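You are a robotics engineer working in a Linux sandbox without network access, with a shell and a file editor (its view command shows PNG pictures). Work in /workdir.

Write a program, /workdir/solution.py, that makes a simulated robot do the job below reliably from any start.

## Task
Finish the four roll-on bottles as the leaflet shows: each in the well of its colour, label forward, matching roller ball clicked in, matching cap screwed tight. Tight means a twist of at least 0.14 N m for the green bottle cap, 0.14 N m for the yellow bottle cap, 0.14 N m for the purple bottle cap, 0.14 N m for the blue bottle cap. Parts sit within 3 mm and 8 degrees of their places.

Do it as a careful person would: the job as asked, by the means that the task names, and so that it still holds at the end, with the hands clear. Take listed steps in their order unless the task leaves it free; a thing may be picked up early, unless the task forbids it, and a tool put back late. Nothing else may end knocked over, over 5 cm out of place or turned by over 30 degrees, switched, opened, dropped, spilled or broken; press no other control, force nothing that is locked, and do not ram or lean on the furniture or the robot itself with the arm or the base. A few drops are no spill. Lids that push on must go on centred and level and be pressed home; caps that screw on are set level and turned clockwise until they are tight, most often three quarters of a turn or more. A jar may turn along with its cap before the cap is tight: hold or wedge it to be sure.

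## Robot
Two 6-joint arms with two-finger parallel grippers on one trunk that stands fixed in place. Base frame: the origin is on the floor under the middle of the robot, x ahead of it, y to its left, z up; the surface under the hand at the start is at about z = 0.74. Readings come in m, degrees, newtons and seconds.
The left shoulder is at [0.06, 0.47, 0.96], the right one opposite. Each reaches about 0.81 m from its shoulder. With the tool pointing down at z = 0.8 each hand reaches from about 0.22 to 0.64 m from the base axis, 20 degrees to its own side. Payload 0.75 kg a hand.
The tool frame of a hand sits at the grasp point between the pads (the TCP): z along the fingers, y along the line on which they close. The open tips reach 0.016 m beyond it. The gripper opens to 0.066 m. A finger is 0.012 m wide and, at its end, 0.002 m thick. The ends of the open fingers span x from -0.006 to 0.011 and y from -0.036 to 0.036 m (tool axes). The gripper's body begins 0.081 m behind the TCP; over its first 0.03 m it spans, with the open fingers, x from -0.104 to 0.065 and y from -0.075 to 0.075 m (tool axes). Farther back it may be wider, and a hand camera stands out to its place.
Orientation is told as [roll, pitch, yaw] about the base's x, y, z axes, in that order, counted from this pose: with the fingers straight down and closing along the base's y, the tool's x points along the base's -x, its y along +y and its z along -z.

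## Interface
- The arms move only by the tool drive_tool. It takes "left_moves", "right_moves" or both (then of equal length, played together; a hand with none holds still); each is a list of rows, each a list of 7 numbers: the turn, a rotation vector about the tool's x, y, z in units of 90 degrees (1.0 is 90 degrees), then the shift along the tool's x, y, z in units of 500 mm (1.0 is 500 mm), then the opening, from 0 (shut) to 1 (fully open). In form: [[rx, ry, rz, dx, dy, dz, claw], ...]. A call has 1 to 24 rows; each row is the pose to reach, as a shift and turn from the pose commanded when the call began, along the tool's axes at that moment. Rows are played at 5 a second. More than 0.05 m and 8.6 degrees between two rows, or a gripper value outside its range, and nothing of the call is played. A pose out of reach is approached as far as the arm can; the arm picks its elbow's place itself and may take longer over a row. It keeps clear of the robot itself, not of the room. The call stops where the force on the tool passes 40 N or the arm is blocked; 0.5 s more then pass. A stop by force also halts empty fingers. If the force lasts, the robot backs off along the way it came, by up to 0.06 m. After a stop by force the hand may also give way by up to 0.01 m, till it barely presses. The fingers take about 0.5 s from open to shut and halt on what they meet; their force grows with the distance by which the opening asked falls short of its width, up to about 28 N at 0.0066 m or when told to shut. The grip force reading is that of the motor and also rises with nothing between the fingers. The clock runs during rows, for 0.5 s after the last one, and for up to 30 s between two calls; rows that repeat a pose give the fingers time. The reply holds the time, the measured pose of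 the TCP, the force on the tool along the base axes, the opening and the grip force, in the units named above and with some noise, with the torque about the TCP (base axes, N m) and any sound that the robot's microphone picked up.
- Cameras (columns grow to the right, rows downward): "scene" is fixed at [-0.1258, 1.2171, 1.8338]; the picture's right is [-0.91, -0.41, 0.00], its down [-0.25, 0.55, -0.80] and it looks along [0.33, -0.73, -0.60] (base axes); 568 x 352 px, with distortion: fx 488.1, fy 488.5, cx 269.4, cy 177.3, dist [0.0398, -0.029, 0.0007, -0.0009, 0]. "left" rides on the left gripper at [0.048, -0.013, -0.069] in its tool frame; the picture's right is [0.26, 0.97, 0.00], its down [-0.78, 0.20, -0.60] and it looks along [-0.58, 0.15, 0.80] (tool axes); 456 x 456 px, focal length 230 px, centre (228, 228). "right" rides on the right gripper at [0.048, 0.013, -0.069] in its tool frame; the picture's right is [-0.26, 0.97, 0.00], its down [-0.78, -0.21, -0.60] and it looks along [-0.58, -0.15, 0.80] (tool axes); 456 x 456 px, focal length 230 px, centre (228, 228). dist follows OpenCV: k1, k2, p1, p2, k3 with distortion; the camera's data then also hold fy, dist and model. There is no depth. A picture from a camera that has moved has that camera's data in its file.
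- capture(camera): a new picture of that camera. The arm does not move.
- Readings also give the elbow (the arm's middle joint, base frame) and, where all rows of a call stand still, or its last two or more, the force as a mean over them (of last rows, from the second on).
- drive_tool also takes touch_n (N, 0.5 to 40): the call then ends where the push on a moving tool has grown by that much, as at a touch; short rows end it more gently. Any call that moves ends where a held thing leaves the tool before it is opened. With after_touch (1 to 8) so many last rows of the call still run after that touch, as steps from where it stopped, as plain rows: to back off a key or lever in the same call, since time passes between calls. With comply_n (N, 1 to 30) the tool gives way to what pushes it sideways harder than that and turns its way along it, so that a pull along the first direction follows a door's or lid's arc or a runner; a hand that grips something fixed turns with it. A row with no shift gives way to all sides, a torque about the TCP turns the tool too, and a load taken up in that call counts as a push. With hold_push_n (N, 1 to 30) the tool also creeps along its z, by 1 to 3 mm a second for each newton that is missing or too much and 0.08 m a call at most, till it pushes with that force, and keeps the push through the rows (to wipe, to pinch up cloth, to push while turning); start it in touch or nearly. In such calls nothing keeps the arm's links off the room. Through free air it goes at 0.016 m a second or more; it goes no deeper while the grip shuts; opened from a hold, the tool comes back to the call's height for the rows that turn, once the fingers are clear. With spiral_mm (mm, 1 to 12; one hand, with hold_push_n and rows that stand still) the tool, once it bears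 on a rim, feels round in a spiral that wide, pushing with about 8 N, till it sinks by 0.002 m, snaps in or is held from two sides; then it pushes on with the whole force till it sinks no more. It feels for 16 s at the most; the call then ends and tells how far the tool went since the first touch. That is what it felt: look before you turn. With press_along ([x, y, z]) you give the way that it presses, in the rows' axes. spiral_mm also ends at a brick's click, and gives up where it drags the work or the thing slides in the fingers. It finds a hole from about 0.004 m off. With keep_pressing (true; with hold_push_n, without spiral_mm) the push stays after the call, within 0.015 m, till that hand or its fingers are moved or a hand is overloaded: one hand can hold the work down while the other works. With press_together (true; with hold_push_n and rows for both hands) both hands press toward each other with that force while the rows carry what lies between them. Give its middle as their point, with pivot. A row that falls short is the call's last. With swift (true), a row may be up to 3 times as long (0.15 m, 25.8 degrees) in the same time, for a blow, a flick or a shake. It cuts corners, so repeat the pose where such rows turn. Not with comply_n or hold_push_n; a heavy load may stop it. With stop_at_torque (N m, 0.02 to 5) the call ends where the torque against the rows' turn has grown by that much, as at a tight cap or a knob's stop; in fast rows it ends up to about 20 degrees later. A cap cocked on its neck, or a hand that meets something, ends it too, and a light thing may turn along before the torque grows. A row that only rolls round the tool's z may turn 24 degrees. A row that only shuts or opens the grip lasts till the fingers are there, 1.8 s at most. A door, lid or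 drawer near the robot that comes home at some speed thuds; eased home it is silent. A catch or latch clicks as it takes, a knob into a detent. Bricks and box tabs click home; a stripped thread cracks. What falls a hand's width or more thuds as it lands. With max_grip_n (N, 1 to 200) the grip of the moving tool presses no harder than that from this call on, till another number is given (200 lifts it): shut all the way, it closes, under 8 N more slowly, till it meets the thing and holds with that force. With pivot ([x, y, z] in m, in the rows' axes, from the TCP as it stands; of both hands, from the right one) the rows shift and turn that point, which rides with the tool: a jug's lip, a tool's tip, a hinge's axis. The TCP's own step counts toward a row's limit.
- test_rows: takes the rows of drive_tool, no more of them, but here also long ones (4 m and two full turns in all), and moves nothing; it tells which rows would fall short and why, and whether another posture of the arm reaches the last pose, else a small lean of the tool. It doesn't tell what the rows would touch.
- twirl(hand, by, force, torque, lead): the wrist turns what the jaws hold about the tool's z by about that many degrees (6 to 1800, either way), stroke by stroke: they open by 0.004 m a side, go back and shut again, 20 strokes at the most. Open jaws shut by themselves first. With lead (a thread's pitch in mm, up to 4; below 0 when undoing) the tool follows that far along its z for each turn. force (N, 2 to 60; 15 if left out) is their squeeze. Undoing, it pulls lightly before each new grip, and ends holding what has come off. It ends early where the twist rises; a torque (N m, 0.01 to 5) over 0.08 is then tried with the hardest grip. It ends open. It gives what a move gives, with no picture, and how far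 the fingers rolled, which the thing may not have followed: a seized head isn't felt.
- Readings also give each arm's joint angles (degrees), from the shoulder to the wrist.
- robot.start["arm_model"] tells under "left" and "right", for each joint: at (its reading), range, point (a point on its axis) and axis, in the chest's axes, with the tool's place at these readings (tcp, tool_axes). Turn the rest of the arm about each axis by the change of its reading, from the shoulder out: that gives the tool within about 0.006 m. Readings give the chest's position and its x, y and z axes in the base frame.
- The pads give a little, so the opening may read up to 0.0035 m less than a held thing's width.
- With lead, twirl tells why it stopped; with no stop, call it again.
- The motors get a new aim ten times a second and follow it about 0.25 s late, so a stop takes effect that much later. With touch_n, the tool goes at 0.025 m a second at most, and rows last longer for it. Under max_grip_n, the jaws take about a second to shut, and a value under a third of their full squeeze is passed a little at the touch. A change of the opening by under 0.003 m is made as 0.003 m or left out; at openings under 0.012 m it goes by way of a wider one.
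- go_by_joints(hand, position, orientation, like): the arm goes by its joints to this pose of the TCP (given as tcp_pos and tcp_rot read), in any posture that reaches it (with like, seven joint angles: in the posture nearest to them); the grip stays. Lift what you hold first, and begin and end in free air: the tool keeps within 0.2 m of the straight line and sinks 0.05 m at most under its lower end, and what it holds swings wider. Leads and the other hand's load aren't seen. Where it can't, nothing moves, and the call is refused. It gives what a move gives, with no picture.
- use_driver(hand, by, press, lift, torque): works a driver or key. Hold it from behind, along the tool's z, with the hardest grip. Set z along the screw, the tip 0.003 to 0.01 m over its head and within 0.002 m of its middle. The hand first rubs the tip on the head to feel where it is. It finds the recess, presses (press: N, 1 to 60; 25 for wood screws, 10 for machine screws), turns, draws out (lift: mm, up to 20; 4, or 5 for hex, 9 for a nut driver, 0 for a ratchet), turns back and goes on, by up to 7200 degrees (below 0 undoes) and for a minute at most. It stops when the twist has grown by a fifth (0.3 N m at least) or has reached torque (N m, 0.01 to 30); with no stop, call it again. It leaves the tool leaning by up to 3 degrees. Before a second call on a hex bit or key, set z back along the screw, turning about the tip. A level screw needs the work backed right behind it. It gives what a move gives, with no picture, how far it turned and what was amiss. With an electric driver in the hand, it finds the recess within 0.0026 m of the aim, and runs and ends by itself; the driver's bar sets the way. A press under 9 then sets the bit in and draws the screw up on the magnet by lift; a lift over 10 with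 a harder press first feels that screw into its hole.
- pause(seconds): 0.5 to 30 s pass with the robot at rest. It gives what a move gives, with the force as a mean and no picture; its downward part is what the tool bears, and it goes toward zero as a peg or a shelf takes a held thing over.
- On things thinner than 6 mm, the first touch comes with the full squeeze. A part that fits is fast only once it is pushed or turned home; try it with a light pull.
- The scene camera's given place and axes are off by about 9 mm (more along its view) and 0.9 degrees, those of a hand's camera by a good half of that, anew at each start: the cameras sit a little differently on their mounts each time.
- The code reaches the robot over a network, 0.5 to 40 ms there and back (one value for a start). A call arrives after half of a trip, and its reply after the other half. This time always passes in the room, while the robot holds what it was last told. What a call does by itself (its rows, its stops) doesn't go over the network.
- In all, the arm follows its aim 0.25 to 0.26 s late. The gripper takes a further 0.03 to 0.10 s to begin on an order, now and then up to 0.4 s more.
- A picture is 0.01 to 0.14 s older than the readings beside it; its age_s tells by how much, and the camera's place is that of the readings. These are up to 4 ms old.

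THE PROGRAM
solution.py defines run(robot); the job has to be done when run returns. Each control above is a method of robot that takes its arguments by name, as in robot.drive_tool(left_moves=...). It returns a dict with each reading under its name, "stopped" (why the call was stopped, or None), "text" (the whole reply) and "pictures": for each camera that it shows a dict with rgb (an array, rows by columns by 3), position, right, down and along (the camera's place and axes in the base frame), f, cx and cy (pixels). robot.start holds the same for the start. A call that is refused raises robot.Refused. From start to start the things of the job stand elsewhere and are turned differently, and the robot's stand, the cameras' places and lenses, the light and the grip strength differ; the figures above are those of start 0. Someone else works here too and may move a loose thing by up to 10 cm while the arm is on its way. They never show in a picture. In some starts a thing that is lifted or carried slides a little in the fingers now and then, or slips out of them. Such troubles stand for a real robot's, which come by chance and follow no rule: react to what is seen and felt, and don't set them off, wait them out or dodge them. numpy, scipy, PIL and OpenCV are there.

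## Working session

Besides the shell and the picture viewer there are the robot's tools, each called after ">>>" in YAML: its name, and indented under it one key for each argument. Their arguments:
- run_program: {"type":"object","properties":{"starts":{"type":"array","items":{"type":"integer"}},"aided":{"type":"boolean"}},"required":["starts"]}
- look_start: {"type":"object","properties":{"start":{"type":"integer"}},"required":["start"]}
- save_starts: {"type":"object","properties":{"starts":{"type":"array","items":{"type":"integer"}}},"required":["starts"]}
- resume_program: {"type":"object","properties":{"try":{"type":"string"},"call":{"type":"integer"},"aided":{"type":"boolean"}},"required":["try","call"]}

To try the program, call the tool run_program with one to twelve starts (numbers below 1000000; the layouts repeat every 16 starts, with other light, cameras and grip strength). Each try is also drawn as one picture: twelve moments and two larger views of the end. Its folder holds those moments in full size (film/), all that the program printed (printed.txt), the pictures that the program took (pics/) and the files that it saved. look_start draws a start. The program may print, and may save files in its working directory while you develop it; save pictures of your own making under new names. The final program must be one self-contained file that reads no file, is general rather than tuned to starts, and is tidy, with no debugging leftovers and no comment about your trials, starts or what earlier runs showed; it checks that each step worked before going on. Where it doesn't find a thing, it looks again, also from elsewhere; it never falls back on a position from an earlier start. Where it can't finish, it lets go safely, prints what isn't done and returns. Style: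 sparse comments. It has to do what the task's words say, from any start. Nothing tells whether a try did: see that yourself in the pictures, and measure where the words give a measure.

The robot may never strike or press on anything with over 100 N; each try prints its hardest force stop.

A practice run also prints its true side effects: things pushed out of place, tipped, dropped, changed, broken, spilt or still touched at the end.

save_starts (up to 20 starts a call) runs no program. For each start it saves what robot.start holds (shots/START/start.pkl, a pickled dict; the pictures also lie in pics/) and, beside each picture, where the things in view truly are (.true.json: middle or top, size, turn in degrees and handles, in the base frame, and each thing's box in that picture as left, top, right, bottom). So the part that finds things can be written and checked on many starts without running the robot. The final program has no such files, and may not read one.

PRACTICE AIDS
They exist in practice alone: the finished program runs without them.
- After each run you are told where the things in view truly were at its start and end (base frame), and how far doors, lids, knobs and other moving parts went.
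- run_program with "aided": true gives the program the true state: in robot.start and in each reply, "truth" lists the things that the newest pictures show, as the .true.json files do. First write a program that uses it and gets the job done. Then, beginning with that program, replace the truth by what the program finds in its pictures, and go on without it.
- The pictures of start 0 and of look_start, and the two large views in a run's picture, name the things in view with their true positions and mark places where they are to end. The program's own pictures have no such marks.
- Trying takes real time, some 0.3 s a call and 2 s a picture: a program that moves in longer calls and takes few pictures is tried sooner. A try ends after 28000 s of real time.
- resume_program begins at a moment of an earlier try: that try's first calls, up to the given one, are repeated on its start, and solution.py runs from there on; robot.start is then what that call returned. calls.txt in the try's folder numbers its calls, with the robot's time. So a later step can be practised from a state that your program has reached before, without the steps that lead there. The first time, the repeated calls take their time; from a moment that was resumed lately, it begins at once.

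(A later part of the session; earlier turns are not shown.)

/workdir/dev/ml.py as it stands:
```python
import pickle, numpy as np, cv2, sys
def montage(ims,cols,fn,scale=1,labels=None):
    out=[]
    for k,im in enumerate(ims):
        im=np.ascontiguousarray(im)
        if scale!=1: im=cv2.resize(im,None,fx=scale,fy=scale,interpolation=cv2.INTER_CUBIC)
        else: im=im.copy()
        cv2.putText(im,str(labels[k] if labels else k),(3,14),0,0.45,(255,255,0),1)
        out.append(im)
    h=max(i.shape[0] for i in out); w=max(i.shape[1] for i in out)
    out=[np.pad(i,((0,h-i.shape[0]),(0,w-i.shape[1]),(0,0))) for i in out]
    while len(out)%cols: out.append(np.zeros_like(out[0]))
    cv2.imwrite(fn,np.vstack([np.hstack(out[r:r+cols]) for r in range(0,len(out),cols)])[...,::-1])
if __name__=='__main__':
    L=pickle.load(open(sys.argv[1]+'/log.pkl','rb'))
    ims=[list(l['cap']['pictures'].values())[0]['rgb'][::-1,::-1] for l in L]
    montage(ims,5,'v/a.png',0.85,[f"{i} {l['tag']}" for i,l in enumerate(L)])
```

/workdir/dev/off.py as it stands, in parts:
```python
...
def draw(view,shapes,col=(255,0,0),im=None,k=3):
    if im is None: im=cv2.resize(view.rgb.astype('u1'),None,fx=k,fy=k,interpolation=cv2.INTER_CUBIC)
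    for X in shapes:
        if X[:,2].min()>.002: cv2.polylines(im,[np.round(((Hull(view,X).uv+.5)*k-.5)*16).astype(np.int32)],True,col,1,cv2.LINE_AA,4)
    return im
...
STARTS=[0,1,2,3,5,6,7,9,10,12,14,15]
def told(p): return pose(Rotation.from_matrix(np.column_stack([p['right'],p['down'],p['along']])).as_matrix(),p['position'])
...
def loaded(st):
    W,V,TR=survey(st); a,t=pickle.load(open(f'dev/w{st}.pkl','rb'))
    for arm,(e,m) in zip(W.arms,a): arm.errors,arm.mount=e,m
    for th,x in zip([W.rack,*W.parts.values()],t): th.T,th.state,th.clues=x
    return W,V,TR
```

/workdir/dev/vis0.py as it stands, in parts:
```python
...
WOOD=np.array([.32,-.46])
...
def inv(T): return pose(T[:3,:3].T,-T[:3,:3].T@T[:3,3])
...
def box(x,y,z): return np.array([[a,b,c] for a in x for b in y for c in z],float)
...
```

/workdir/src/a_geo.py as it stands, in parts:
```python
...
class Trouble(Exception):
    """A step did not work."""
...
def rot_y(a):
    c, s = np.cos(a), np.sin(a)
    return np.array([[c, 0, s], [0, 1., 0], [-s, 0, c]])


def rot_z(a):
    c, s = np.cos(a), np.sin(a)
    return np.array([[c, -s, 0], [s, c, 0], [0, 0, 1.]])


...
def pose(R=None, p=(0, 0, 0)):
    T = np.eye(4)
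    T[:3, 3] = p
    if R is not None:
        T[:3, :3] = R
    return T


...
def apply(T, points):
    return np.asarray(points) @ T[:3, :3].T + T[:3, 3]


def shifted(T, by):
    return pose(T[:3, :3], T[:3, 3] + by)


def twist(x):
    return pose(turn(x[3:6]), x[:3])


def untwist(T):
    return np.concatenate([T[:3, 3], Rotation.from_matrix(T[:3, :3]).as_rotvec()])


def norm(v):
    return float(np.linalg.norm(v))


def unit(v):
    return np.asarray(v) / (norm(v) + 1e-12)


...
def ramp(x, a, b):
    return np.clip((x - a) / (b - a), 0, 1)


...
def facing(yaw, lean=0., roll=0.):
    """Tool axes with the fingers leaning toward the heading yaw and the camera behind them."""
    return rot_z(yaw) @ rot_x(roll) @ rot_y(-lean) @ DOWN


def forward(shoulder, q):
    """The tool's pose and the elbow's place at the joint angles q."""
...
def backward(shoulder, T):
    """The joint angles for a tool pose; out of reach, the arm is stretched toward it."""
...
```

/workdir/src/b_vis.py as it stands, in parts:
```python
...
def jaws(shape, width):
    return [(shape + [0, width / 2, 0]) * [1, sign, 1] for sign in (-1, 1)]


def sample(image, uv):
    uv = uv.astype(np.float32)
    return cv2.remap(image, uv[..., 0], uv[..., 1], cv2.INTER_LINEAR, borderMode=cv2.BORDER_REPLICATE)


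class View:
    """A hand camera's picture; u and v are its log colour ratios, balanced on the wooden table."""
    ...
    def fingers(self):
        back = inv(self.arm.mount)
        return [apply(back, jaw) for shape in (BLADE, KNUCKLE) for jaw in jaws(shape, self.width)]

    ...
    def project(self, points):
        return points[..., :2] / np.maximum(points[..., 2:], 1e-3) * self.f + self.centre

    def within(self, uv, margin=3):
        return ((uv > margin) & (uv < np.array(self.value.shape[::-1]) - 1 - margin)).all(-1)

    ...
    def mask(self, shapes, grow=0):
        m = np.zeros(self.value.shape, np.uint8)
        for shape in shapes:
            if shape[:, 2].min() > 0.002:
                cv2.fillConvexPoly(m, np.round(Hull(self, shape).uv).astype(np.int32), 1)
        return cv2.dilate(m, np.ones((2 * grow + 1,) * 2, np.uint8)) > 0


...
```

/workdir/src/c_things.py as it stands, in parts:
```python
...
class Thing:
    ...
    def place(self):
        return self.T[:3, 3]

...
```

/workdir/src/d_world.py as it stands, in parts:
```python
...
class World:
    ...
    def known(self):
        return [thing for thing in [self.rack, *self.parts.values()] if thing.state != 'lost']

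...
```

View /workdir/v/a.png

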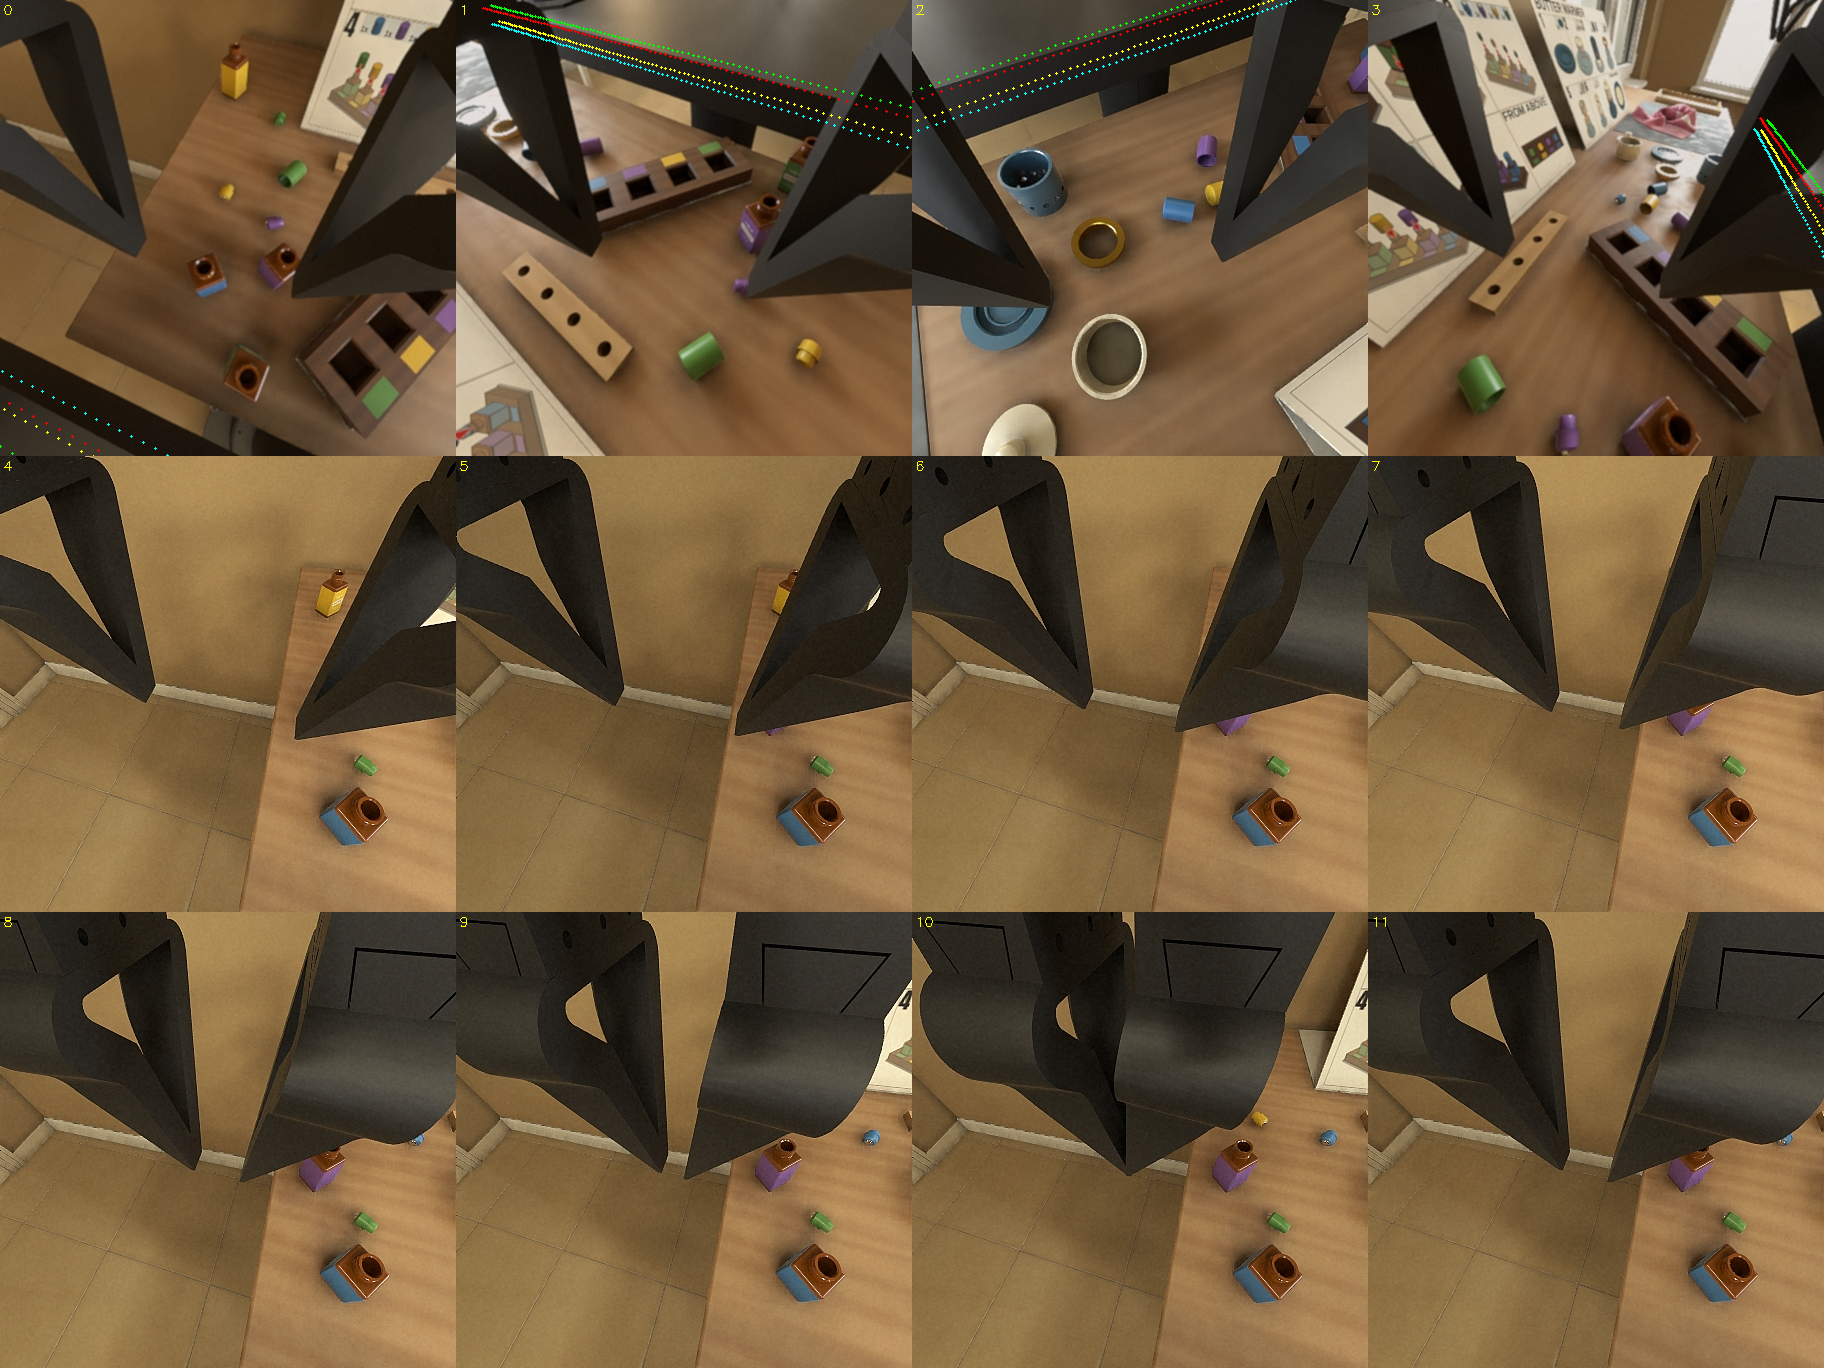

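```bash
cd /workdir; cat > dev/t15.py <<'E'
exec(open('dev/off.py').read())
L=pickle.load(open('runs/006_start17/log.pkl','rb')); ims=[]
for l in [l for l in L if l['tag']=='other']:
    s=l['side']; o='left' if s=='right' else 'right'; p=list(l['cap']['pictures'].values())[0]; v=View(p); r=l['r']
    T=inv(told(p))@pose(Rotation.from_euler('xyz',r[o+'_tcp_rot'],degrees=True).as_matrix()@DOWN,r[o+'_tcp_pos'])
    v.rgb=255*(v.rgb/255)**.6
    im=draw(v,[apply(T,b) for b in(box([-104,65],[-75,75],[-111,-81]),)],k=1.5); ims.append(im[::-1,::-1])
montage(ims,2,'v/a.png')
E
python3 dev/t15.py
```

```text
(no output)
```

View /workdir/v/a.png

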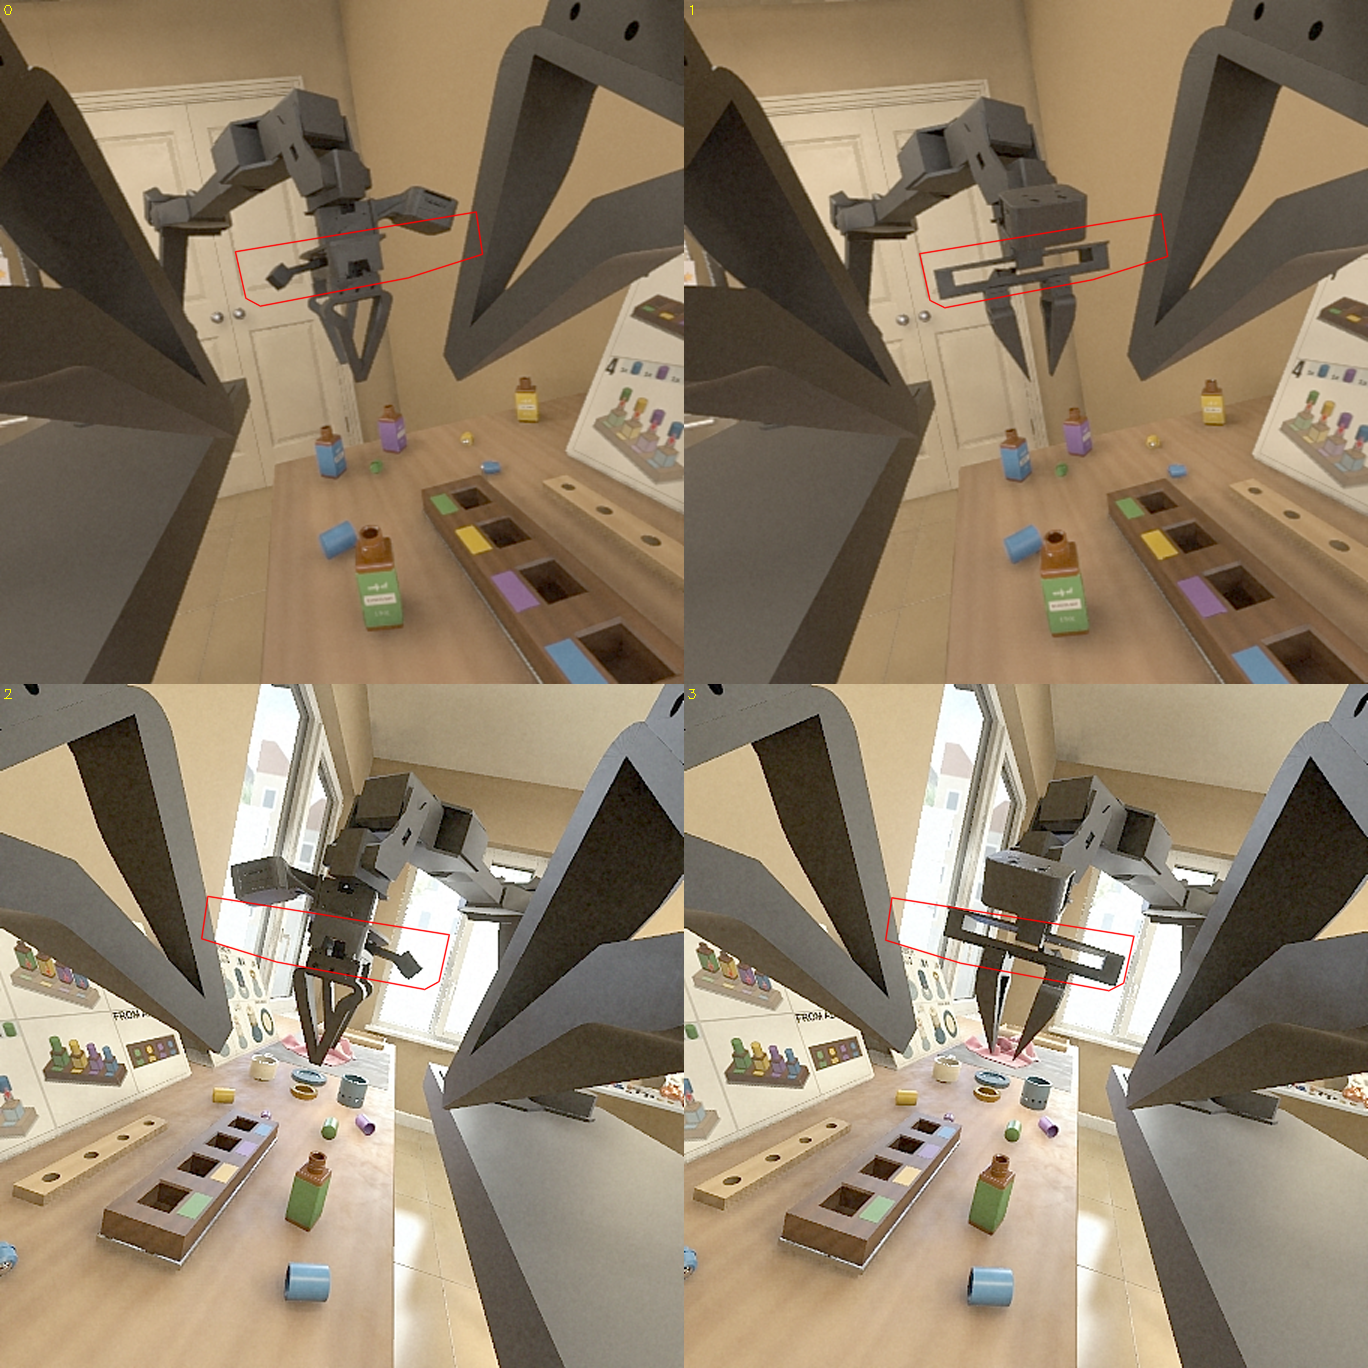

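```bash
cd /workdir; cat > dev/t16.py <<'E'
exec(open('dev/off.py').read())
CELL=.005; xs=np.arange(.15,.9,CELL); ys=np.arange(-.65,.65,CELL); G=np.stack([*np.meshgrid(xs,ys,indexing='ij'),np.full((len(xs),len(ys)),TABLE)],-1)
ims=[]
for st in STARTS:
    W,V,TR=loaded(st); odd=np.zeros(G.shape[:2]); n=odd.copy(); col=np.zeros(G.shape)
    for v in V:
        C=v.camera; B=inv(C); P=apply(B,G); uv=v.project(P)
        hid=v.mask(v.fingers()+[apply(B@t.T,s) for t in W.known() for s in BODIES[t.kind]],4).astype('f4')
        steep=(C[2,3]-TABLE)/np.linalg.norm(P,axis=-1)
        w=(P[...,2]>.02)*v.within(uv)*(sample(hid,uv)<.1)*ramp(steep,.3,.55)
        u0,v0=v.wood-np.clip(v.wood-WOOD,-.1,.1)*.7
        f=np.maximum(ramp(u0-v.u,.1,.2),ramp(abs(v.v-v0),.3,.45)).astype('f4')
        odd+=w*sample(f,uv); n+=w; col+=w[...,None]*sample(v.rgb,uv)
    fr=(odd+.01)/(n+.01); im=(col/(n[...,None]+1e-3)).astype('u1'); m=np.dstack([fr*255,fr*255,(n<.1)*255+(n>=.1)*fr*0]).astype('u1')
    ims+=[im[::-1,::-1],m[::-1,::-1]]
montage(ims,6,'v/a.png',1.2)
E
python3 dev/t16.py
```

```text
(no output)
```

View /workdir/v/a.png

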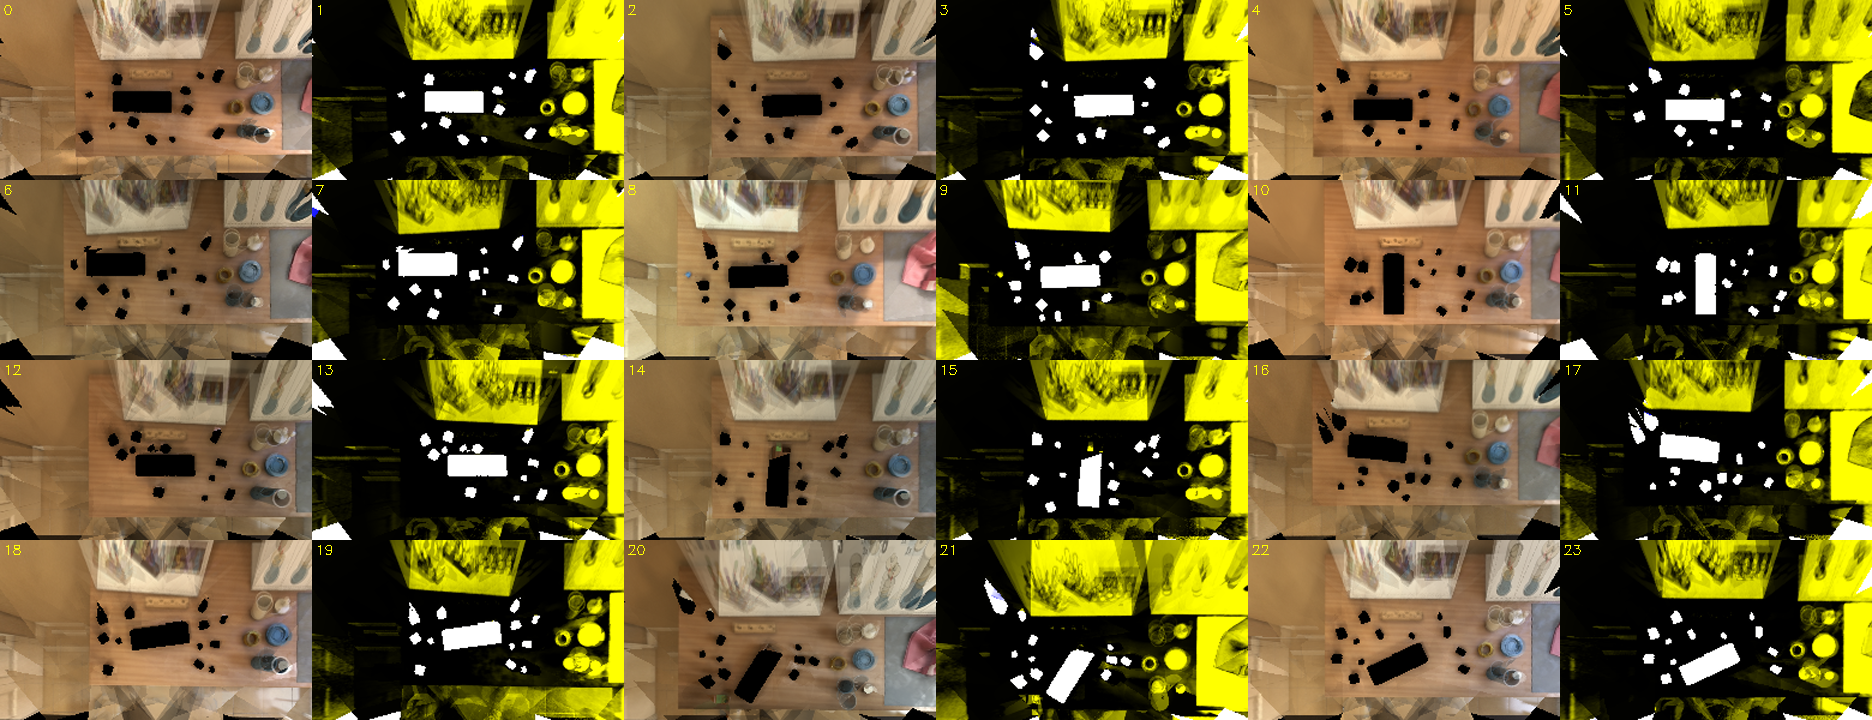

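```bash
cd /workdir; cat > dev/t17.py <<'E'
exec(open('dev/off.py').read())
for st in(0,9):
    S=pickle.load(open(f'runs/005_start{st}/steps.pkl','rb'))
    for b in(0,72):
        blk=S[b:b+24]; s=blk[0][0]; sh=np.array([.06,.47*SIDES[s],.96])
        Q=np.array([backward(sh,pose(Rotation.from_euler('xyz',r[s+'_tcp_rot'],degrees=True).as_matrix()@DOWN,r[s+'_tcp_pos'])) for _,_,r in blk]); C=np.array([q for _,q,_ in blk])
        print(st,s,(C[0]/DEG).round()); print('cmd',' '.join('%5.2f'%x for x in (C-C[0])[:,0]/DEG))
        for j in range(6): print(' q%d'%j,' '.join('%5.2f'%x for x in (Q-C[0])[:,j]/DEG))
D=pickle.load(open('dev/cams.pkl','rb'))
for st,s in((0,'left'),(2,'right'),(9,'right')):
    sh=np.array([.06,.47*SIDES[s],.96]); d=[x for x in D if x['st']==st and x['s']==s and x['tag']=='rack']
    C=np.array([backward(sh,pose(x['cR'],x['cp'])) for x in d]); E=np.array([backward(sh,x['tool']) for x in d])-C; dr=np.sign(np.diff(C,axis=0))
    for j in range(6):
        e=E[1:,j]/DEG; A=np.column_stack([np.ones(len(e)),dr[:,j]]); x=np.linalg.lstsq(A,e,rcond=None)[0]; print(st,s,j,x,'%.2f'%np.std(e-A@x),end=' | ')
    print()
E
python3 dev/t17.py
```

```text
0 left [-35.  38.  57.   0.  86.   3.]
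cmd  0.00  0.12  0.24  0.36  0.48  0.60  0.72  0.84  0.96  1.08  1.20  1.32  1.08  0.84  0.60  0.36  0.12 -0.12 -0.36 -0.60 -0.84 -1.08 -1.32 -1.56
 q0 -0.22 -0.18  0.10  0.07  0.38  0.38  0.42  0.71  0.72  0.94  0.94  1.09  1.10  1.01  0.58  0.56  0.30 -0.01 -0.23 -0.39 -0.62 -0.80 -1.14 -1.59
 q1  1.77  1.71  1.76  1.69  1.84  1.72  1.73  1.74  1.76  1.72  1.73  1.80  1.72  1.70  1.76  1.70  1.77  1.69  1.67  1.74  1.45  1.43  1.21  0.53
 q2  0.57  0.70  0.58  0.74  1.14  1.20  1.14  1.12  1.09  1.27  1.36  1.68  1.51  1.43  1.17  0.91  0.54  0.55  0.28 -0.33 -0.36 -0.98 -1.24 -1.26
 q3  0.00  0.02  0.04  0.34  0.29  0.51  0.71  0.74  0.76  0.88  1.11  1.15  1.16  1.00  0.96  0.51  0.16  0.10 -0.43 -0.55 -0.78 -1.11 -1.33 -1.36
 q4 -0.10  0.14  0.20  0.19  0.25  0.60  0.63  0.73  0.94  0.79  1.07  1.07  1.53  1.04  1.15  0.80  0.62 -0.21 -0.09 -0.05 -0.32 -0.37 -0.50 -1.20
 q5 -0.25 -0.11  0.17  0.22  0.43  0.42  0.44  0.83  0.84  1.15  1.14  1.29  1.20  1.01  0.59  0.49  0.16 -0.15 -0.42 -0.58 -0.79 -0.84 -1.26 -1.69
0 right [ 66.  -4. 142. -78.  31. 113.]
cmd  0.00  0.12  0.24  0.36  0.48  0.60  0.72  0.84  0.96  1.08  1.20  1.32  1.08  0.84  0.60  0.36  0.12 -0.12 -0.36 -0.60 -0.84 -1.08 -1.32 -1.56
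 q0 -0.38 -0.34 -0.11  0.14  0.19  0.42  0.52  0.76  1.05  1.11  1.09  1.14  1.10  1.12  0.42  0.41  0.20  0.20 -0.19 -0.31 -0.75 -0.72 -1.16 -1.33
 q1  0.16  0.17  0.23  0.31  0.31  0.64  0.69  0.66  0.85  1.00  1.05  1.15  1.15  1.15  1.21  1.17  0.99  0.70  0.49  0.26  0.06 -0.12 -0.62 -0.77
 q2 -0.01  0.17  0.42  0.44  0.69  0.80  0.84  1.28  1.31  1.29  1.30  1.48  1.47  1.48  1.33  0.96  0.58  0.32  0.20 -0.00 -0.42 -0.48 -0.62 -0.77
 q3 -0.18 -0.12 -0.10  0.72  0.25  0.32  0.64  0.56  1.59  1.31  1.63  1.23  1.60  1.17  1.20  1.06  1.10  1.02  0.57 -0.43  0.36 -0.34 -0.16 -1.21
 q4 -0.52 -0.36 -0.30  0.08 -0.04  0.30  0.32  0.40  1.01  1.12  1.10  1.07  1.06  1.05  0.48  0.40  0.26  0.25 -0.15 -0.35 -0.50 -0.52 -1.26 -1.28
 q5 -0.06 -0.06  0.10  0.13  0.70  0.81  0.72  1.17  0.61  1.03  0.78  1.30  0.50  0.90  0.30 -0.22 -0.76 -1.18 -1.09 -0.53 -1.83 -1.60 -2.24 -2.02
9 left [-31.  24.  93. -33.  65. 101.]
cmd  0.00  0.12  0.24  0.36  0.48  0.60  0.72  0.84  0.96  1.08  1.20  1.32  1.08  0.84  0.60  0.36  0.12 -0.12 -0.36 -0.60 -0.84 -1.08 -1.32 -1.56
 q0 -0.12  0.00  0.08  0.11  0.29  0.30  0.55  0.69  0.90  1.03  1.09  1.13  1.18  1.01  0.66  0.51  0.29  0.06 -0.17 -0.42 -0.78 -0.99 -1.15 -1.20
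 q1  0.85  0.85  0.87  0.86  0.87  0.99  1.04  1.03  1.12  1.26  1.37  1.42  1.48  1.48  1.52  1.49  1.48  1.50  1.42  1.16  0.87  0.79  0.51  0.32
 q2  0.19  0.37  0.27  0.46  0.48  0.53  0.94  1.19  1.14  1.18  1.30  1.48  1.53  1.41  1.16  0.90  0.73  0.11  0.19  0.13 -0.41 -0.66 -0.74 -0.75
 q3  0.11  0.20  0.36  0.47  0.67  0.79  0.78  0.89  0.92  1.12  1.24  1.44  1.39  1.29  1.32  0.88  0.56  0.52  0.05 -0.18 -0.46 -0.64 -0.75 -1.43
 q4 -0.08 -0.15  0.03  0.02  0.40  0.49  0.56  0.61  0.73  1.04  1.10  1.03  1.38  0.96  0.73  0.73  0.28  0.45 -0.10 -0.21 -0.89 -0.82 -1.03 -1.13
 q5 -0.32 -0.08 -0.12  0.39  0.38  0.33  0.69  0.71  0.81  1.18  1.21  1.17  1.12  1.04  0.35  0.37  0.15 -0.06 -0.23 -0.67 -0.84 -1.03 -1.38 -1.14
9 right [ 35.  63.  28.  29.  83. -78.]
cmd  0.00  0.12  0.24  0.36  0.48  0.60  0.72  0.84  0.96  1.08  1.20  1.32  1.08  0.84  0.60  0.36  0.12 -0.12 -0.36 -0.60 -0.84 -1.08 -1.32 -1.56
 q0 -0.02  0.09  0.25  0.26  0.36  0.61  0.62  0.76  0.79  0.94  1.07  1.30  1.31  1.00  0.66  0.58  0.28  0.04 -0.26 -0.56 -0.72 -1.06 -1.28 -1.41
 q1  0.98  1.19  1.10  1.18  1.24  1.08  1.35  1.58  1.58  1.75  1.87  1.85  1.78  2.04  2.26  1.95  1.90  1.96  2.33  2.08  2.03  2.04  1.81  1.71
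 q2 -0.35 -0.65  0.63  0.42  0.45  1.95  1.00  0.98  2.40  1.39  1.04  1.44  1.62 -0.10 -0.62  0.49 -1.36  0.19 -1.60 -1.66 -1.50 -1.78 -2.84 -3.46
 q3 -0.34 -0.39 -0.25  0.09  0.12  0.16  0.31  0.65  0.76  0.75  0.78  0.86  1.09  0.83  0.63  0.23 -0.13 -0.40 -0.45 -0.57 -0.96 -1.03 -1.24 -1.83
 q4  0.24  0.53  0.17  0.50  0.48 -0.09  0.77  0.99  0.32  1.06  1.43  1.23  1.13  1.56  1.73  0.42  1.19 -0.06  0.55  0.38 -0.12 -0.12 -0.23 -0.39
 q5  0.31  0.54  0.53  0.37  0.58  0.50  1.17  1.21  0.62  1.33  1.47  1.57  1.55  1.52  1.06  0.75  0.85  0.34  0.32 -0.12 -0.52 -0.51 -0.86 -0.83
0 left 0 [-0.03 -0.05] 0.20 | 0 left 1 [ 0.91 -0.6 ] 0.36 | 0 left 2 [ 0.45 -0.51] 0.53 | 0 left 3 [ 0.03 -0.13] 0.34 | 0 left 4 [ 0.05 -0.14] 0.36 | 0 left 5 [-0.08 -0.16] 0.34 | 
2 right 0 [-0.    0.02] 0.13 | 2 right 1 [ 0.98 -0.67] 0.28 | 2 right 2 [ 0.39 -0.53] 0.34 | 2 right 3 [-0.04 -0.23] 0.28 | 2 right 4 [ 0.01 -0.24] 0.21 | 2 right 5 [-0.05 -0.11] 0.27 | 
9 right 0 [-0.1  -0.02] 0.20 | 9 right 1 [ 0.91 -0.51] 0.24 | 9 right 2 [ 0.35 -0.26] 0.34 | 9 right 3 [-0.08 -0.18] 0.32 | 9 right 4 [ 0.06 -0.21] 0.24 | 9 right 5 [-0.09 -0.13] 0.34 | 
```

```bash
cd /workdir; cat > dev/t18.py <<'E'
exec(open('dev/off.py').read())
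D=pickle.load(open('dev/cams.pkl','rb')); R=[]
def loads(q):
    T,e=forward(np.zeros(3),q); w=T[:3,3]-T[:3,2]*HAND; u=np.array([np.cos(q[0]),np.sin(q[0]),0]); c=w+T[:3,2]*.08
    return np.array([0,(.4*e+.7*(e+w)/2+.9*c)@u,(.7*(w-e)/2+.9*(c-e))@u,0,0,0])
for st in(0,2,9):
  for s in SIDES:
    sh=np.array([.06,.47*SIDES[s],.96]); d=[x for x in D if x['st']==st and x['s']==s and x['tag']=='rack']
    C=np.array([backward(sh,pose(x['cR'],x['cp'])) for x in d]); E=np.array([backward(sh,x['tool']) for x in d])-C; dq=np.diff(C,axis=0); G=np.array([loads(q) for q in C[1:]]); out=''
    for j in(1,2):
        ok=abs(dq[:,j])>2*DEG; e=E[1:,j][ok]/DEG; sg=np.sign(dq[ok,j]); g=G[ok,j]; A=np.column_stack([g,sg,sg*g]); x=np.linalg.lstsq(A,e,rcond=None)[0]; out+=f' {x} {np.std(e-A@x):.2f} g {g.min():.2f}..{g.max():.2f} |'
    print(st,s,out)
E
python3 dev/t18.py
```

```text
0 left  [ 1.38 -0.43 -0.47] 0.29 g 0.19..0.95 | [ 1.4  -0.66  0.38] 0.52 g 0.23..0.39 |
0 right  [ 1.65 -0.45 -0.56] 0.22 g 0.40..0.93 | [ 0.36  0.94 -3.65] 0.40 g 0.26..0.39 |
2 left  [ 1.49  0.02 -1.23] 0.19 g 0.29..0.90 | [ 1.37 -1.11  1.87] 0.26 g 0.24..0.38 |
2 right  [ 1.47 -0.3  -0.68] 0.24 g 0.29..0.93 | [ 1.12 -0.2  -0.97] 0.35 g 0.23..0.40 |
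9 left  [ 1.29 -0.25 -0.55] 0.25 g 0.24..0.87 | [ 1.75 -1.18  2.59] 0.44 g 0.21..0.38 |
9 right  [ 1.52 -0.27 -0.63] 0.17 g 0.32..0.97 | [ 0.83 -0.13 -0.46] 0.32 g 0.26..0.39 |
```

```bash
cd /workdir; cat > src/e_arm.py <<'E'
# ---------------------------------------------------------------- an arm

OPEN = 0.066
ROW_SHIFT, ROW_TURN = 0.046, 8.2 * DEG
FRICTION = np.radians([0.1, 0.3, 0.45, 0.15, 0.18, 0.12])


def camera_pose(picture):
    axes = np.column_stack([picture['right'], picture['down'], picture['along']])
    return pose(Rotation.from_matrix(axes).as_matrix(), picture['position'])


def between(A, B, share):
    return A @ twist(untwist(inv(A) @ B) * share)


def steps(A, B, shift, spin=ROW_TURN):
    x = untwist(inv(A) @ B)
    count = int(np.ceil(max(norm(x[:3]) / shift, norm(x[3:]) / spin, 1e-6)))
    return [A @ twist(x * k / count) for k in range(1, count + 1)]


class Arm:
    """Moves in true poses: it allows for the errors of its readings and for its soft, rubbing joints."""

    def __init__(self, robot, side):
        self.robot, self.side = robot, side
        self.shoulder = np.array(robot.start['chest position']) + [0.06, 0.47 * SIDES[side], 0]
        self.errors, self.mount = np.zeros(len(ARM_ERRORS)), MOUNTS[side]
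        self.note(robot.start)
        self.told_mount = inv(self.read) @ camera_pose(robot.start['pictures'][side])
        self.aim, self.goal, self.in_step = self.read, self.joints, False
        self.way, self.trim, self.opening = np.zeros(6), np.zeros(6), OPEN
        self.held = self.grasp = None

    def note(self, reply):
        self.reply = reply
        R = Rotation.from_euler('xyz', reply[f'{self.side}_tcp_rot'], degrees=True).as_matrix() @ DOWN
        self.read = pose(R, reply[f'{self.side}_tcp_pos'])
        self.joints = backward(self.shoulder, self.read)
        self.width = reply[f'{self.side}_gripper_width']
        self.force = np.array(reply[f'{self.side}_ft_force'])
        self.torque = np.array(reply[f'{self.side}_wrist_torque'])

    def tool_at(self, joints, extra=0):
        e = self.errors + extra
        return shifted(twist(e[6:12]) @ forward(np.zeros(3), joints + e[:6])[0] @ twist(e[12:]), self.shoulder)

    def joints_for(self, T):
        e = self.errors
        return backward(np.zeros(3), inv(twist(e[6:12])) @ shifted(T, -self.shoulder) @ inv(twist(e[12:]))) - e[:6]

    @property
    def tool(self):
        return self.tool_at(self.joints)

    def order(self, joints):
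        """The pose to command so that the joints come to rest at these angles."""
        T, elbow = forward(np.zeros(3), joints)
        wrist, out = T[:3, 3] - T[:3, 2] * HAND, rot_z(joints[0])[:, 0]
        beyond = (1.25 * (wrist - elbow) + 0.072 * T[:3, 2]) @ out
        load = np.array([0, beyond + 2 * elbow @ out, beyond, 0, 0, 0])
        lag = self.way * (FRICTION + [0, 0.65 * DEG * abs(load[1]), 0, 0, 0, 0])
        return forward(self.shoulder, joints - load * np.radians([0, 1.45, 1.2, 0, 0, 0]) + lag + self.trim)[0]

    def play(self, aims, **options):
        """Commands the poses one a row; returns whether all were played."""
        while aims:
            rows, turned, last = [], 0., self.aim
            for aim in aims[:24]:
                turned += norm(untwist(inv(last) @ aim)[3:])
                if turned > 170 * DEG:
                    break
                x, last = untwist(inv(self.aim) @ aim), aim
                rows.append([*map(float, x[3:] / (np.pi / 2)), *map(float, x[:3] / 0.5), self.opening / OPEN])
            self.note(self.robot.drive_tool(**{f'{self.side}_moves': rows}, **options))
            self.aim, aims = last, aims[len(rows):]
            if self.reply['stopped'] or 'hold_push_n' in options:
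                self.lose_step()
                return not self.reply['stopped']
        return True

    def lose_step(self):
        """The robot has changed the commanded pose; it is guessed until the next free move resets it."""
        self.goal, self.trim, self.way = self.joints, np.zeros(6), np.zeros(6)
        self.aim, self.in_step = self.order(self.joints), False

    def regain_step(self, joints=None):
        self.goal = self.goal if joints is None else joints
        aim = self.order(self.goal)
        angles = np.insert(self.goal / DEG, 2, 0) * np.where([1, 0, 0, 0, 1, 0, 1], -SIDES[self.side], 1)
        rpy = Rotation.from_matrix(aim[:3, :3] @ DOWN).as_euler('xyz', degrees=True)
        self.note(self.robot.go_by_joints(hand=self.side, position=aim[:3, 3].tolist(), orientation=rpy.tolist(),
                                          like=angles.tolist()))
        self.aim, self.in_step = aim, True

    def follow(self, path, shift=ROW_SHIFT, rest=1, **options):
        """Moves through a list of joint angles, with rows of at most shift."""
        aims = [self.aim]
        for joints in path:
            change = joints - self.goal
            self.way = np.where(abs(change) > 0.05 * DEG, np.sign(change), self.way)
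            self.goal = joints
            aims += steps(aims[-1], self.order(joints), shift)
        return self.play(aims[1:] + aims[-1:] * rest, **options)

    def line(self, start, end, shift=0.02):
        return [self.joints_for(T) for T in steps(start, end, shift)]

    def move(self, T, speed=0.1, rest=1, learn=False, **options):
        """Moves straight to T; with learn, later moves make up for what it then lacks."""
        done = self.follow(self.line(self.tool_at(self.goal), T, speed / 5), min(ROW_SHIFT, 0.4 * speed), rest, **options)
        if learn and done:
            self.trim = np.clip(self.trim + 0.8 * (self.goal - self.joints), -3 * DEG, 3 * DEG)
        return done

    def open_to(self, width, rest=3, **options):
        self.opening = float(np.clip(width, 0, OPEN))
        self.play([self.aim] * rest, **options)

    def look(self):
        picture = self.robot.capture(camera=self.side)['pictures'][self.side]
        self.joints = backward(self.shoulder, camera_pose(picture) @ inv(self.told_mount))
        view = View(picture, self, self.joints, self.width)
        if self.held:
            self.held.T = view.tool @ self.grasp
        return view


E
cat > src/f_plan.py <<'E'
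# ---------------------------------------------------------------- room to move

CELL, MAP_CORNER, MAP_SIZE = 0.005, np.array([0.2, -0.55]), (130, 220)
LOWEST = np.radians([-120, -90, 24, -160, 17, -166])
HIGHEST = np.radians([120, 66, 160, 160, 120, 166])


def shell(x, y, z, step):
    """Points on the faces of a box (mm)."""
    ticks = [np.linspace(a, b, int(np.ceil((b - a) / step)) + 1) for a, b in (x, y, z)]
    points = np.stack(np.meshgrid(*ticks), -1).reshape(-1, 3)
    return points[((points == points.min(0)) | (points == points.max(0))).any(1)] * MM


HAND_POINTS = np.vstack([shell([-25, 25], [-75, 75], [-105, -75], 25), shell([25, 66], [-24, 24], [-92, -60], 16),
                         shell([-110, -30], [-26, 26], [-135, -95], 27), shell([-32, 32], [-32, 32], [-235, -105], 33)])
FINGER_POINTS = np.vstack([np.linspace(a, b, 8) for a, b in (([-5, 0, 16], [-27, 5, -53]), ([10, 0, 16], [20, 4, -36]),
                                                             ([-5, 2, 16], [-27, 27, -53]), ([10, 2, 16], [20, 26, -36]),
                                                             ([3, 2, 16], [-3, 27, -45]))]
                          + [shell([-27, 25], [5, 27], [-72, -45], 27) / MM]) * MM
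PLATFORM = (pose(None, [0, 0, 0.6]), np.array([0.19, 0.7, 0.235]))


def bounds(T, shape):
    return T @ pose(None, (shape.max(0) + shape.min(0)) / 2), (shape.max(0) - shape.min(0)) / 2


class Room:
    """What stands on the table besides the job's things: tall boards, and a map of low things."""

    def __init__(self, world, views):
        cells = np.stack(np.meshgrid(*map(np.arange, MAP_SIZE), indexing='ij'), -1) * CELL + MAP_CORNER
        grid = np.dstack([cells, np.full(MAP_SIZE, TABLE)])
        odd, seen = np.zeros(MAP_SIZE), np.zeros(MAP_SIZE)
        for view in views:
            camera = view.camera
            back, points = inv(camera), apply(inv(camera), grid)
            uv = view.project(points)
            own = [apply(back @ thing.T, shape) for thing in world.known() for shape in BODIES[thing.kind]]
            hidden = view.mask(view.fingers() + own, 4).astype(np.float32)
            weight = (points[..., 2] > 0.02) * view.within(uv) * (sample(hidden, uv) < 0.1)
            weight = weight * ramp((camera[2, 3] - TABLE) / np.linalg.norm(points, axis=-1), 0.3, 0.55)
            u, v = view.wood - np.clip(view.wood - WOOD, -0.1, 0.1) * 0.7
            foreign = np.maximum(ramp(u - view.u, 0.1, 0.2), ramp(abs(view.v - v), 0.3, 0.45))
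            foreign = np.maximum(foreign, ramp(view.value, 45, 25))
            odd, seen = odd + weight * sample(foreign.astype(np.float32), uv), seen + weight
        taken = ((odd > 0.6 * seen) & (seen > 0.1)).astype(np.uint8)
        taken = cv2.morphologyEx(cv2.morphologyEx(taken, cv2.MORPH_OPEN, np.ones((2, 2))), cv2.MORPH_CLOSE, np.ones((3, 3)))
        for thing in world.known():
            corners = apply(thing.T, np.vstack(BODIES[thing.kind]))[:, :2]
            outline_cells = cv2.convexHull(np.round((corners - MAP_CORNER) / CELL).astype(np.int32)[:, ::-1].copy())
            cv2.fillConvexPoly(taken, outline_cells, 0)
            cv2.polylines(taken, [outline_cells], True, 0, 5)
        self.places = np.array([thing.place[:2] for thing in world.known()])
        taken[cells[..., 0] < self.places[:, 0].min()] = 0
        self.gap = cv2.distanceTransform(1 - taken, cv2.DIST_L2, 5) * CELL - CELL
        self.boxes = [PLATFORM]
        wide = cv2.morphologyEx(taken * (cells[..., 0] > 0.5), cv2.MORPH_OPEN, np.ones((3, 25)), borderValue=0)
        count, labels = cv2.connectedComponents(wide)
        for k in range(1, count):
            front = cells[labels == k][:, 0].min()
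            ys = cells[(labels == k) & (cells[..., 0] < front + 0.04)][:, 1]
            board = box([0, 150], [ys.min() / MM - 10, ys.max() / MM + 10], [0, 280])
            self.boxes.append(bounds(pose(rot_y(12 * DEG), [front - 0.005, 0, TABLE]), board))


class Obstacles:
    """Distances to the room and to all known things but those left out."""

    def __init__(self, world, without=()):
        boxes = world.room.boxes + [bounds(thing.T, shape) for thing in world.known()
                                    if thing not in without and thing.state != 'held'
                                    for shape in ([np.vstack(BODIES['roller'])] if thing.kind == 'roller'
                                                  else BODIES[thing.kind])]
        backs = np.array([inv(T) for T, _ in boxes])
        self.turns, self.shifts = backs[:, :3, :3].reshape(-1, 3).T, backs[:, :3, 3].ravel()
        self.halves = np.concatenate([half for _, half in boxes])
        self.gap = world.room.gap

    def distance(self, points):
        d = (abs(points @ self.turns + self.shifts) - self.halves).reshape(len(points), -1, 3)
        outside = np.maximum(d, 0)
        squared = np.einsum('pbk,pbk->pb', outside, outside).min()
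        nearest = np.sqrt(squared) if squared else d.max(2).min()
        i, j = np.clip(((points[:, :2] - MAP_CORNER) / CELL + 0.5).astype(int), 0, np.array(MAP_SIZE) - 1).T
        return min(nearest, np.maximum(self.gap[i, j], points[:, 2] - TABLE - 0.058).min())

    def body(self, T):
        points = apply(T, HAND_POINTS)
        return min(self.distance(points), points[:, 2].min() - TABLE)

    def fingers(self, T, width):
        return self.distance(apply(T, np.vstack(jaws(FINGER_POINTS, width))))

    def cost(self, T, width):
        """How cramped the hand is at T: 0 if free, infinite if it would touch."""
        body = self.body(T)
        fingers = self.fingers(T, width) if body > 0.005 else 0
        if body < 0.005 or fingers < 0.0015:
            return np.inf
        return 3 * ramp(body, 0.022, 0.005) ** 2 + 3 * ramp(fingers, 0.01, 0.0015) ** 2


def strain(joints):
    """How awkward a posture is: 0 if easy, infinite if out of reach."""
    if (joints < LOWEST).any() or (joints > HIGHEST).any():
        return np.inf
    q = joints / DEG
    return float(2 * ramp(q[2], 55, 24) ** 2 + 2 * ramp(q[4], 38, 17) ** 2 + ramp(abs(q[3]), 95, 160)
                 + ramp(q[4], 105, 120) + 0.5 * ramp(abs(q[5]), 130, 166) + ramp(q[2], 140, 160))


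def posture_cost(arm, T, rise=0.05):
    """The strain at T and where the hand hovers above it."""
    low = arm.joints_for(T)
    cost = strain(low)
    if cost < np.inf:
        high = arm.joints_for(shifted(T, rise * UP))
        cost = max(cost, 0.7 * strain(high)) if abs(high - low).max() < 35 * DEG else np.inf
    return cost


def cheapest(options, first, second, tries=60):
    """The option with the least sum of two costs, as (cost, option); the second cost is slow to find."""
    best = (np.inf, None)
    ranked = sorted(((first(option), k) for k, option in enumerate(options)))
    for cost, k in ranked[:tries]:
        if cost >= best[0]:
            break
        cost += second(options[k])
        if cost < best[0]:
            best = (cost, options[k])
    return best


def joint_line(arm, start, end):
    count = int(np.ceil(abs(end - start).max() / (4 * DEG))) + 1
    dense = [start + (end - start) * k / count for k in range(count + 1)]
    poses = [forward(arm.shoulder, q)[0] for q in dense]
    rows = [max(norm(x[:3]) / ROW_SHIFT, norm(x[3:]) / ROW_TURN) for x in
            (untwist(inv(A) @ B) for A, B in zip(poses, poses[1:]))]
    count = int(np.ceil(max(rows) * count * 1.1)) or 1
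    return [start + (end - start) * k / count for k in range(1, count + 1)]


def route(arm, obstacles, T):
    """Legs of joint angles that take the hand, and what it holds, to T by way of free air."""
    here, start, end = arm.tool_at(arm.goal), arm.goal, arm.joints_for(T)
    load = apply(arm.grasp, np.vstack(BODIES[arm.held.kind])[::3]) if arm.held else np.zeros((1, 3))

    def room(joints):
        P = arm.tool_at(joints)
        tips = min(obstacles.fingers(P, arm.width), obstacles.distance(apply(P, load)), P[2, 3] - TABLE - 0.02)
        return min(obstacles.body(P), tips)

    best = (-np.inf, None)
    for height, inward in ((0, 0), (0.86, 0), (0.89, 0), (0.92, 0), (0.96, 0), (0.92, 0.08), (0.98, 0.12)):
        tops = [shifted(P, UP * max(0, height - P[2, 3])) for P in (here, T)]
        up, down = arm.line(here, tops[0]), arm.line(T, tops[1])
        if any((q < LOWEST - 6 * DEG).any() or (q > HIGHEST + 5 * DEG).any() for q in up[1:] + down[1:]):
            continue
        a, b = up[-1], down[-1]
        middle = (a + b) / 2 + np.array([0, -2.5, 2.5, 0, 0, 0]) * inward
        across = joint_line(arm, a, middle) + joint_line(arm, middle, b) if inward else joint_line(arm, a, b)
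        limit = min(0.022, room(a) - 0.002, room(b) - 0.002)
        worst = min(room(q) for q in across)
        legs = [leg for leg, used in ((up, abs(a - start).max() > DEG), (across, True),
                                      (down[-2::-1] + [end], abs(b - end).max() > 1e-3)) if used]
        worst -= 0.5 * max(0, -min(map(room, up[1:] + down[1:] + [a])))
        if worst > best[0]:
            best = (worst, legs)
        if worst >= max(limit, 0.012):
            break
    if best[0] < 0.002:
        raise Trouble('no free way for the arm')
    return best[1]


def viewpoint(arms, obstacles, spot, wish=None, distance=0.15):
    """An arm and a tool pose from which the camera sees the spot; wish rates the direction to the camera."""
    options = []
    for arm, yaw, lean, far in itertools.product(arms, np.arange(0, 360, 20) * DEG, np.radians([-10, 5, 20, 35]),
                                                 (distance, 1.4 * distance)):
        R = facing(yaw, lean)
        sight = R @ unit([-0.36, 0, 0.93])
        T = pose(R, spot - sight * far - R @ arm.mount[:3, 3])
        options.append((arm, T, (wish(-sight) if wish else 0) + (far - distance) * 15))
    _, best = cheapest(options, lambda o: posture_cost(*o[:2], 0.02) + o[2] + 0.3 * abs(o[0].joints_for(o[1]) - o[0].goal).max(),
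                       lambda o: obstacles.cost(shifted(o[1], -0.012 * UP), OPEN))
    if best is None:
        raise Trouble('no place to look from')
    return best[:2]


E
```

```text
(no output)
```

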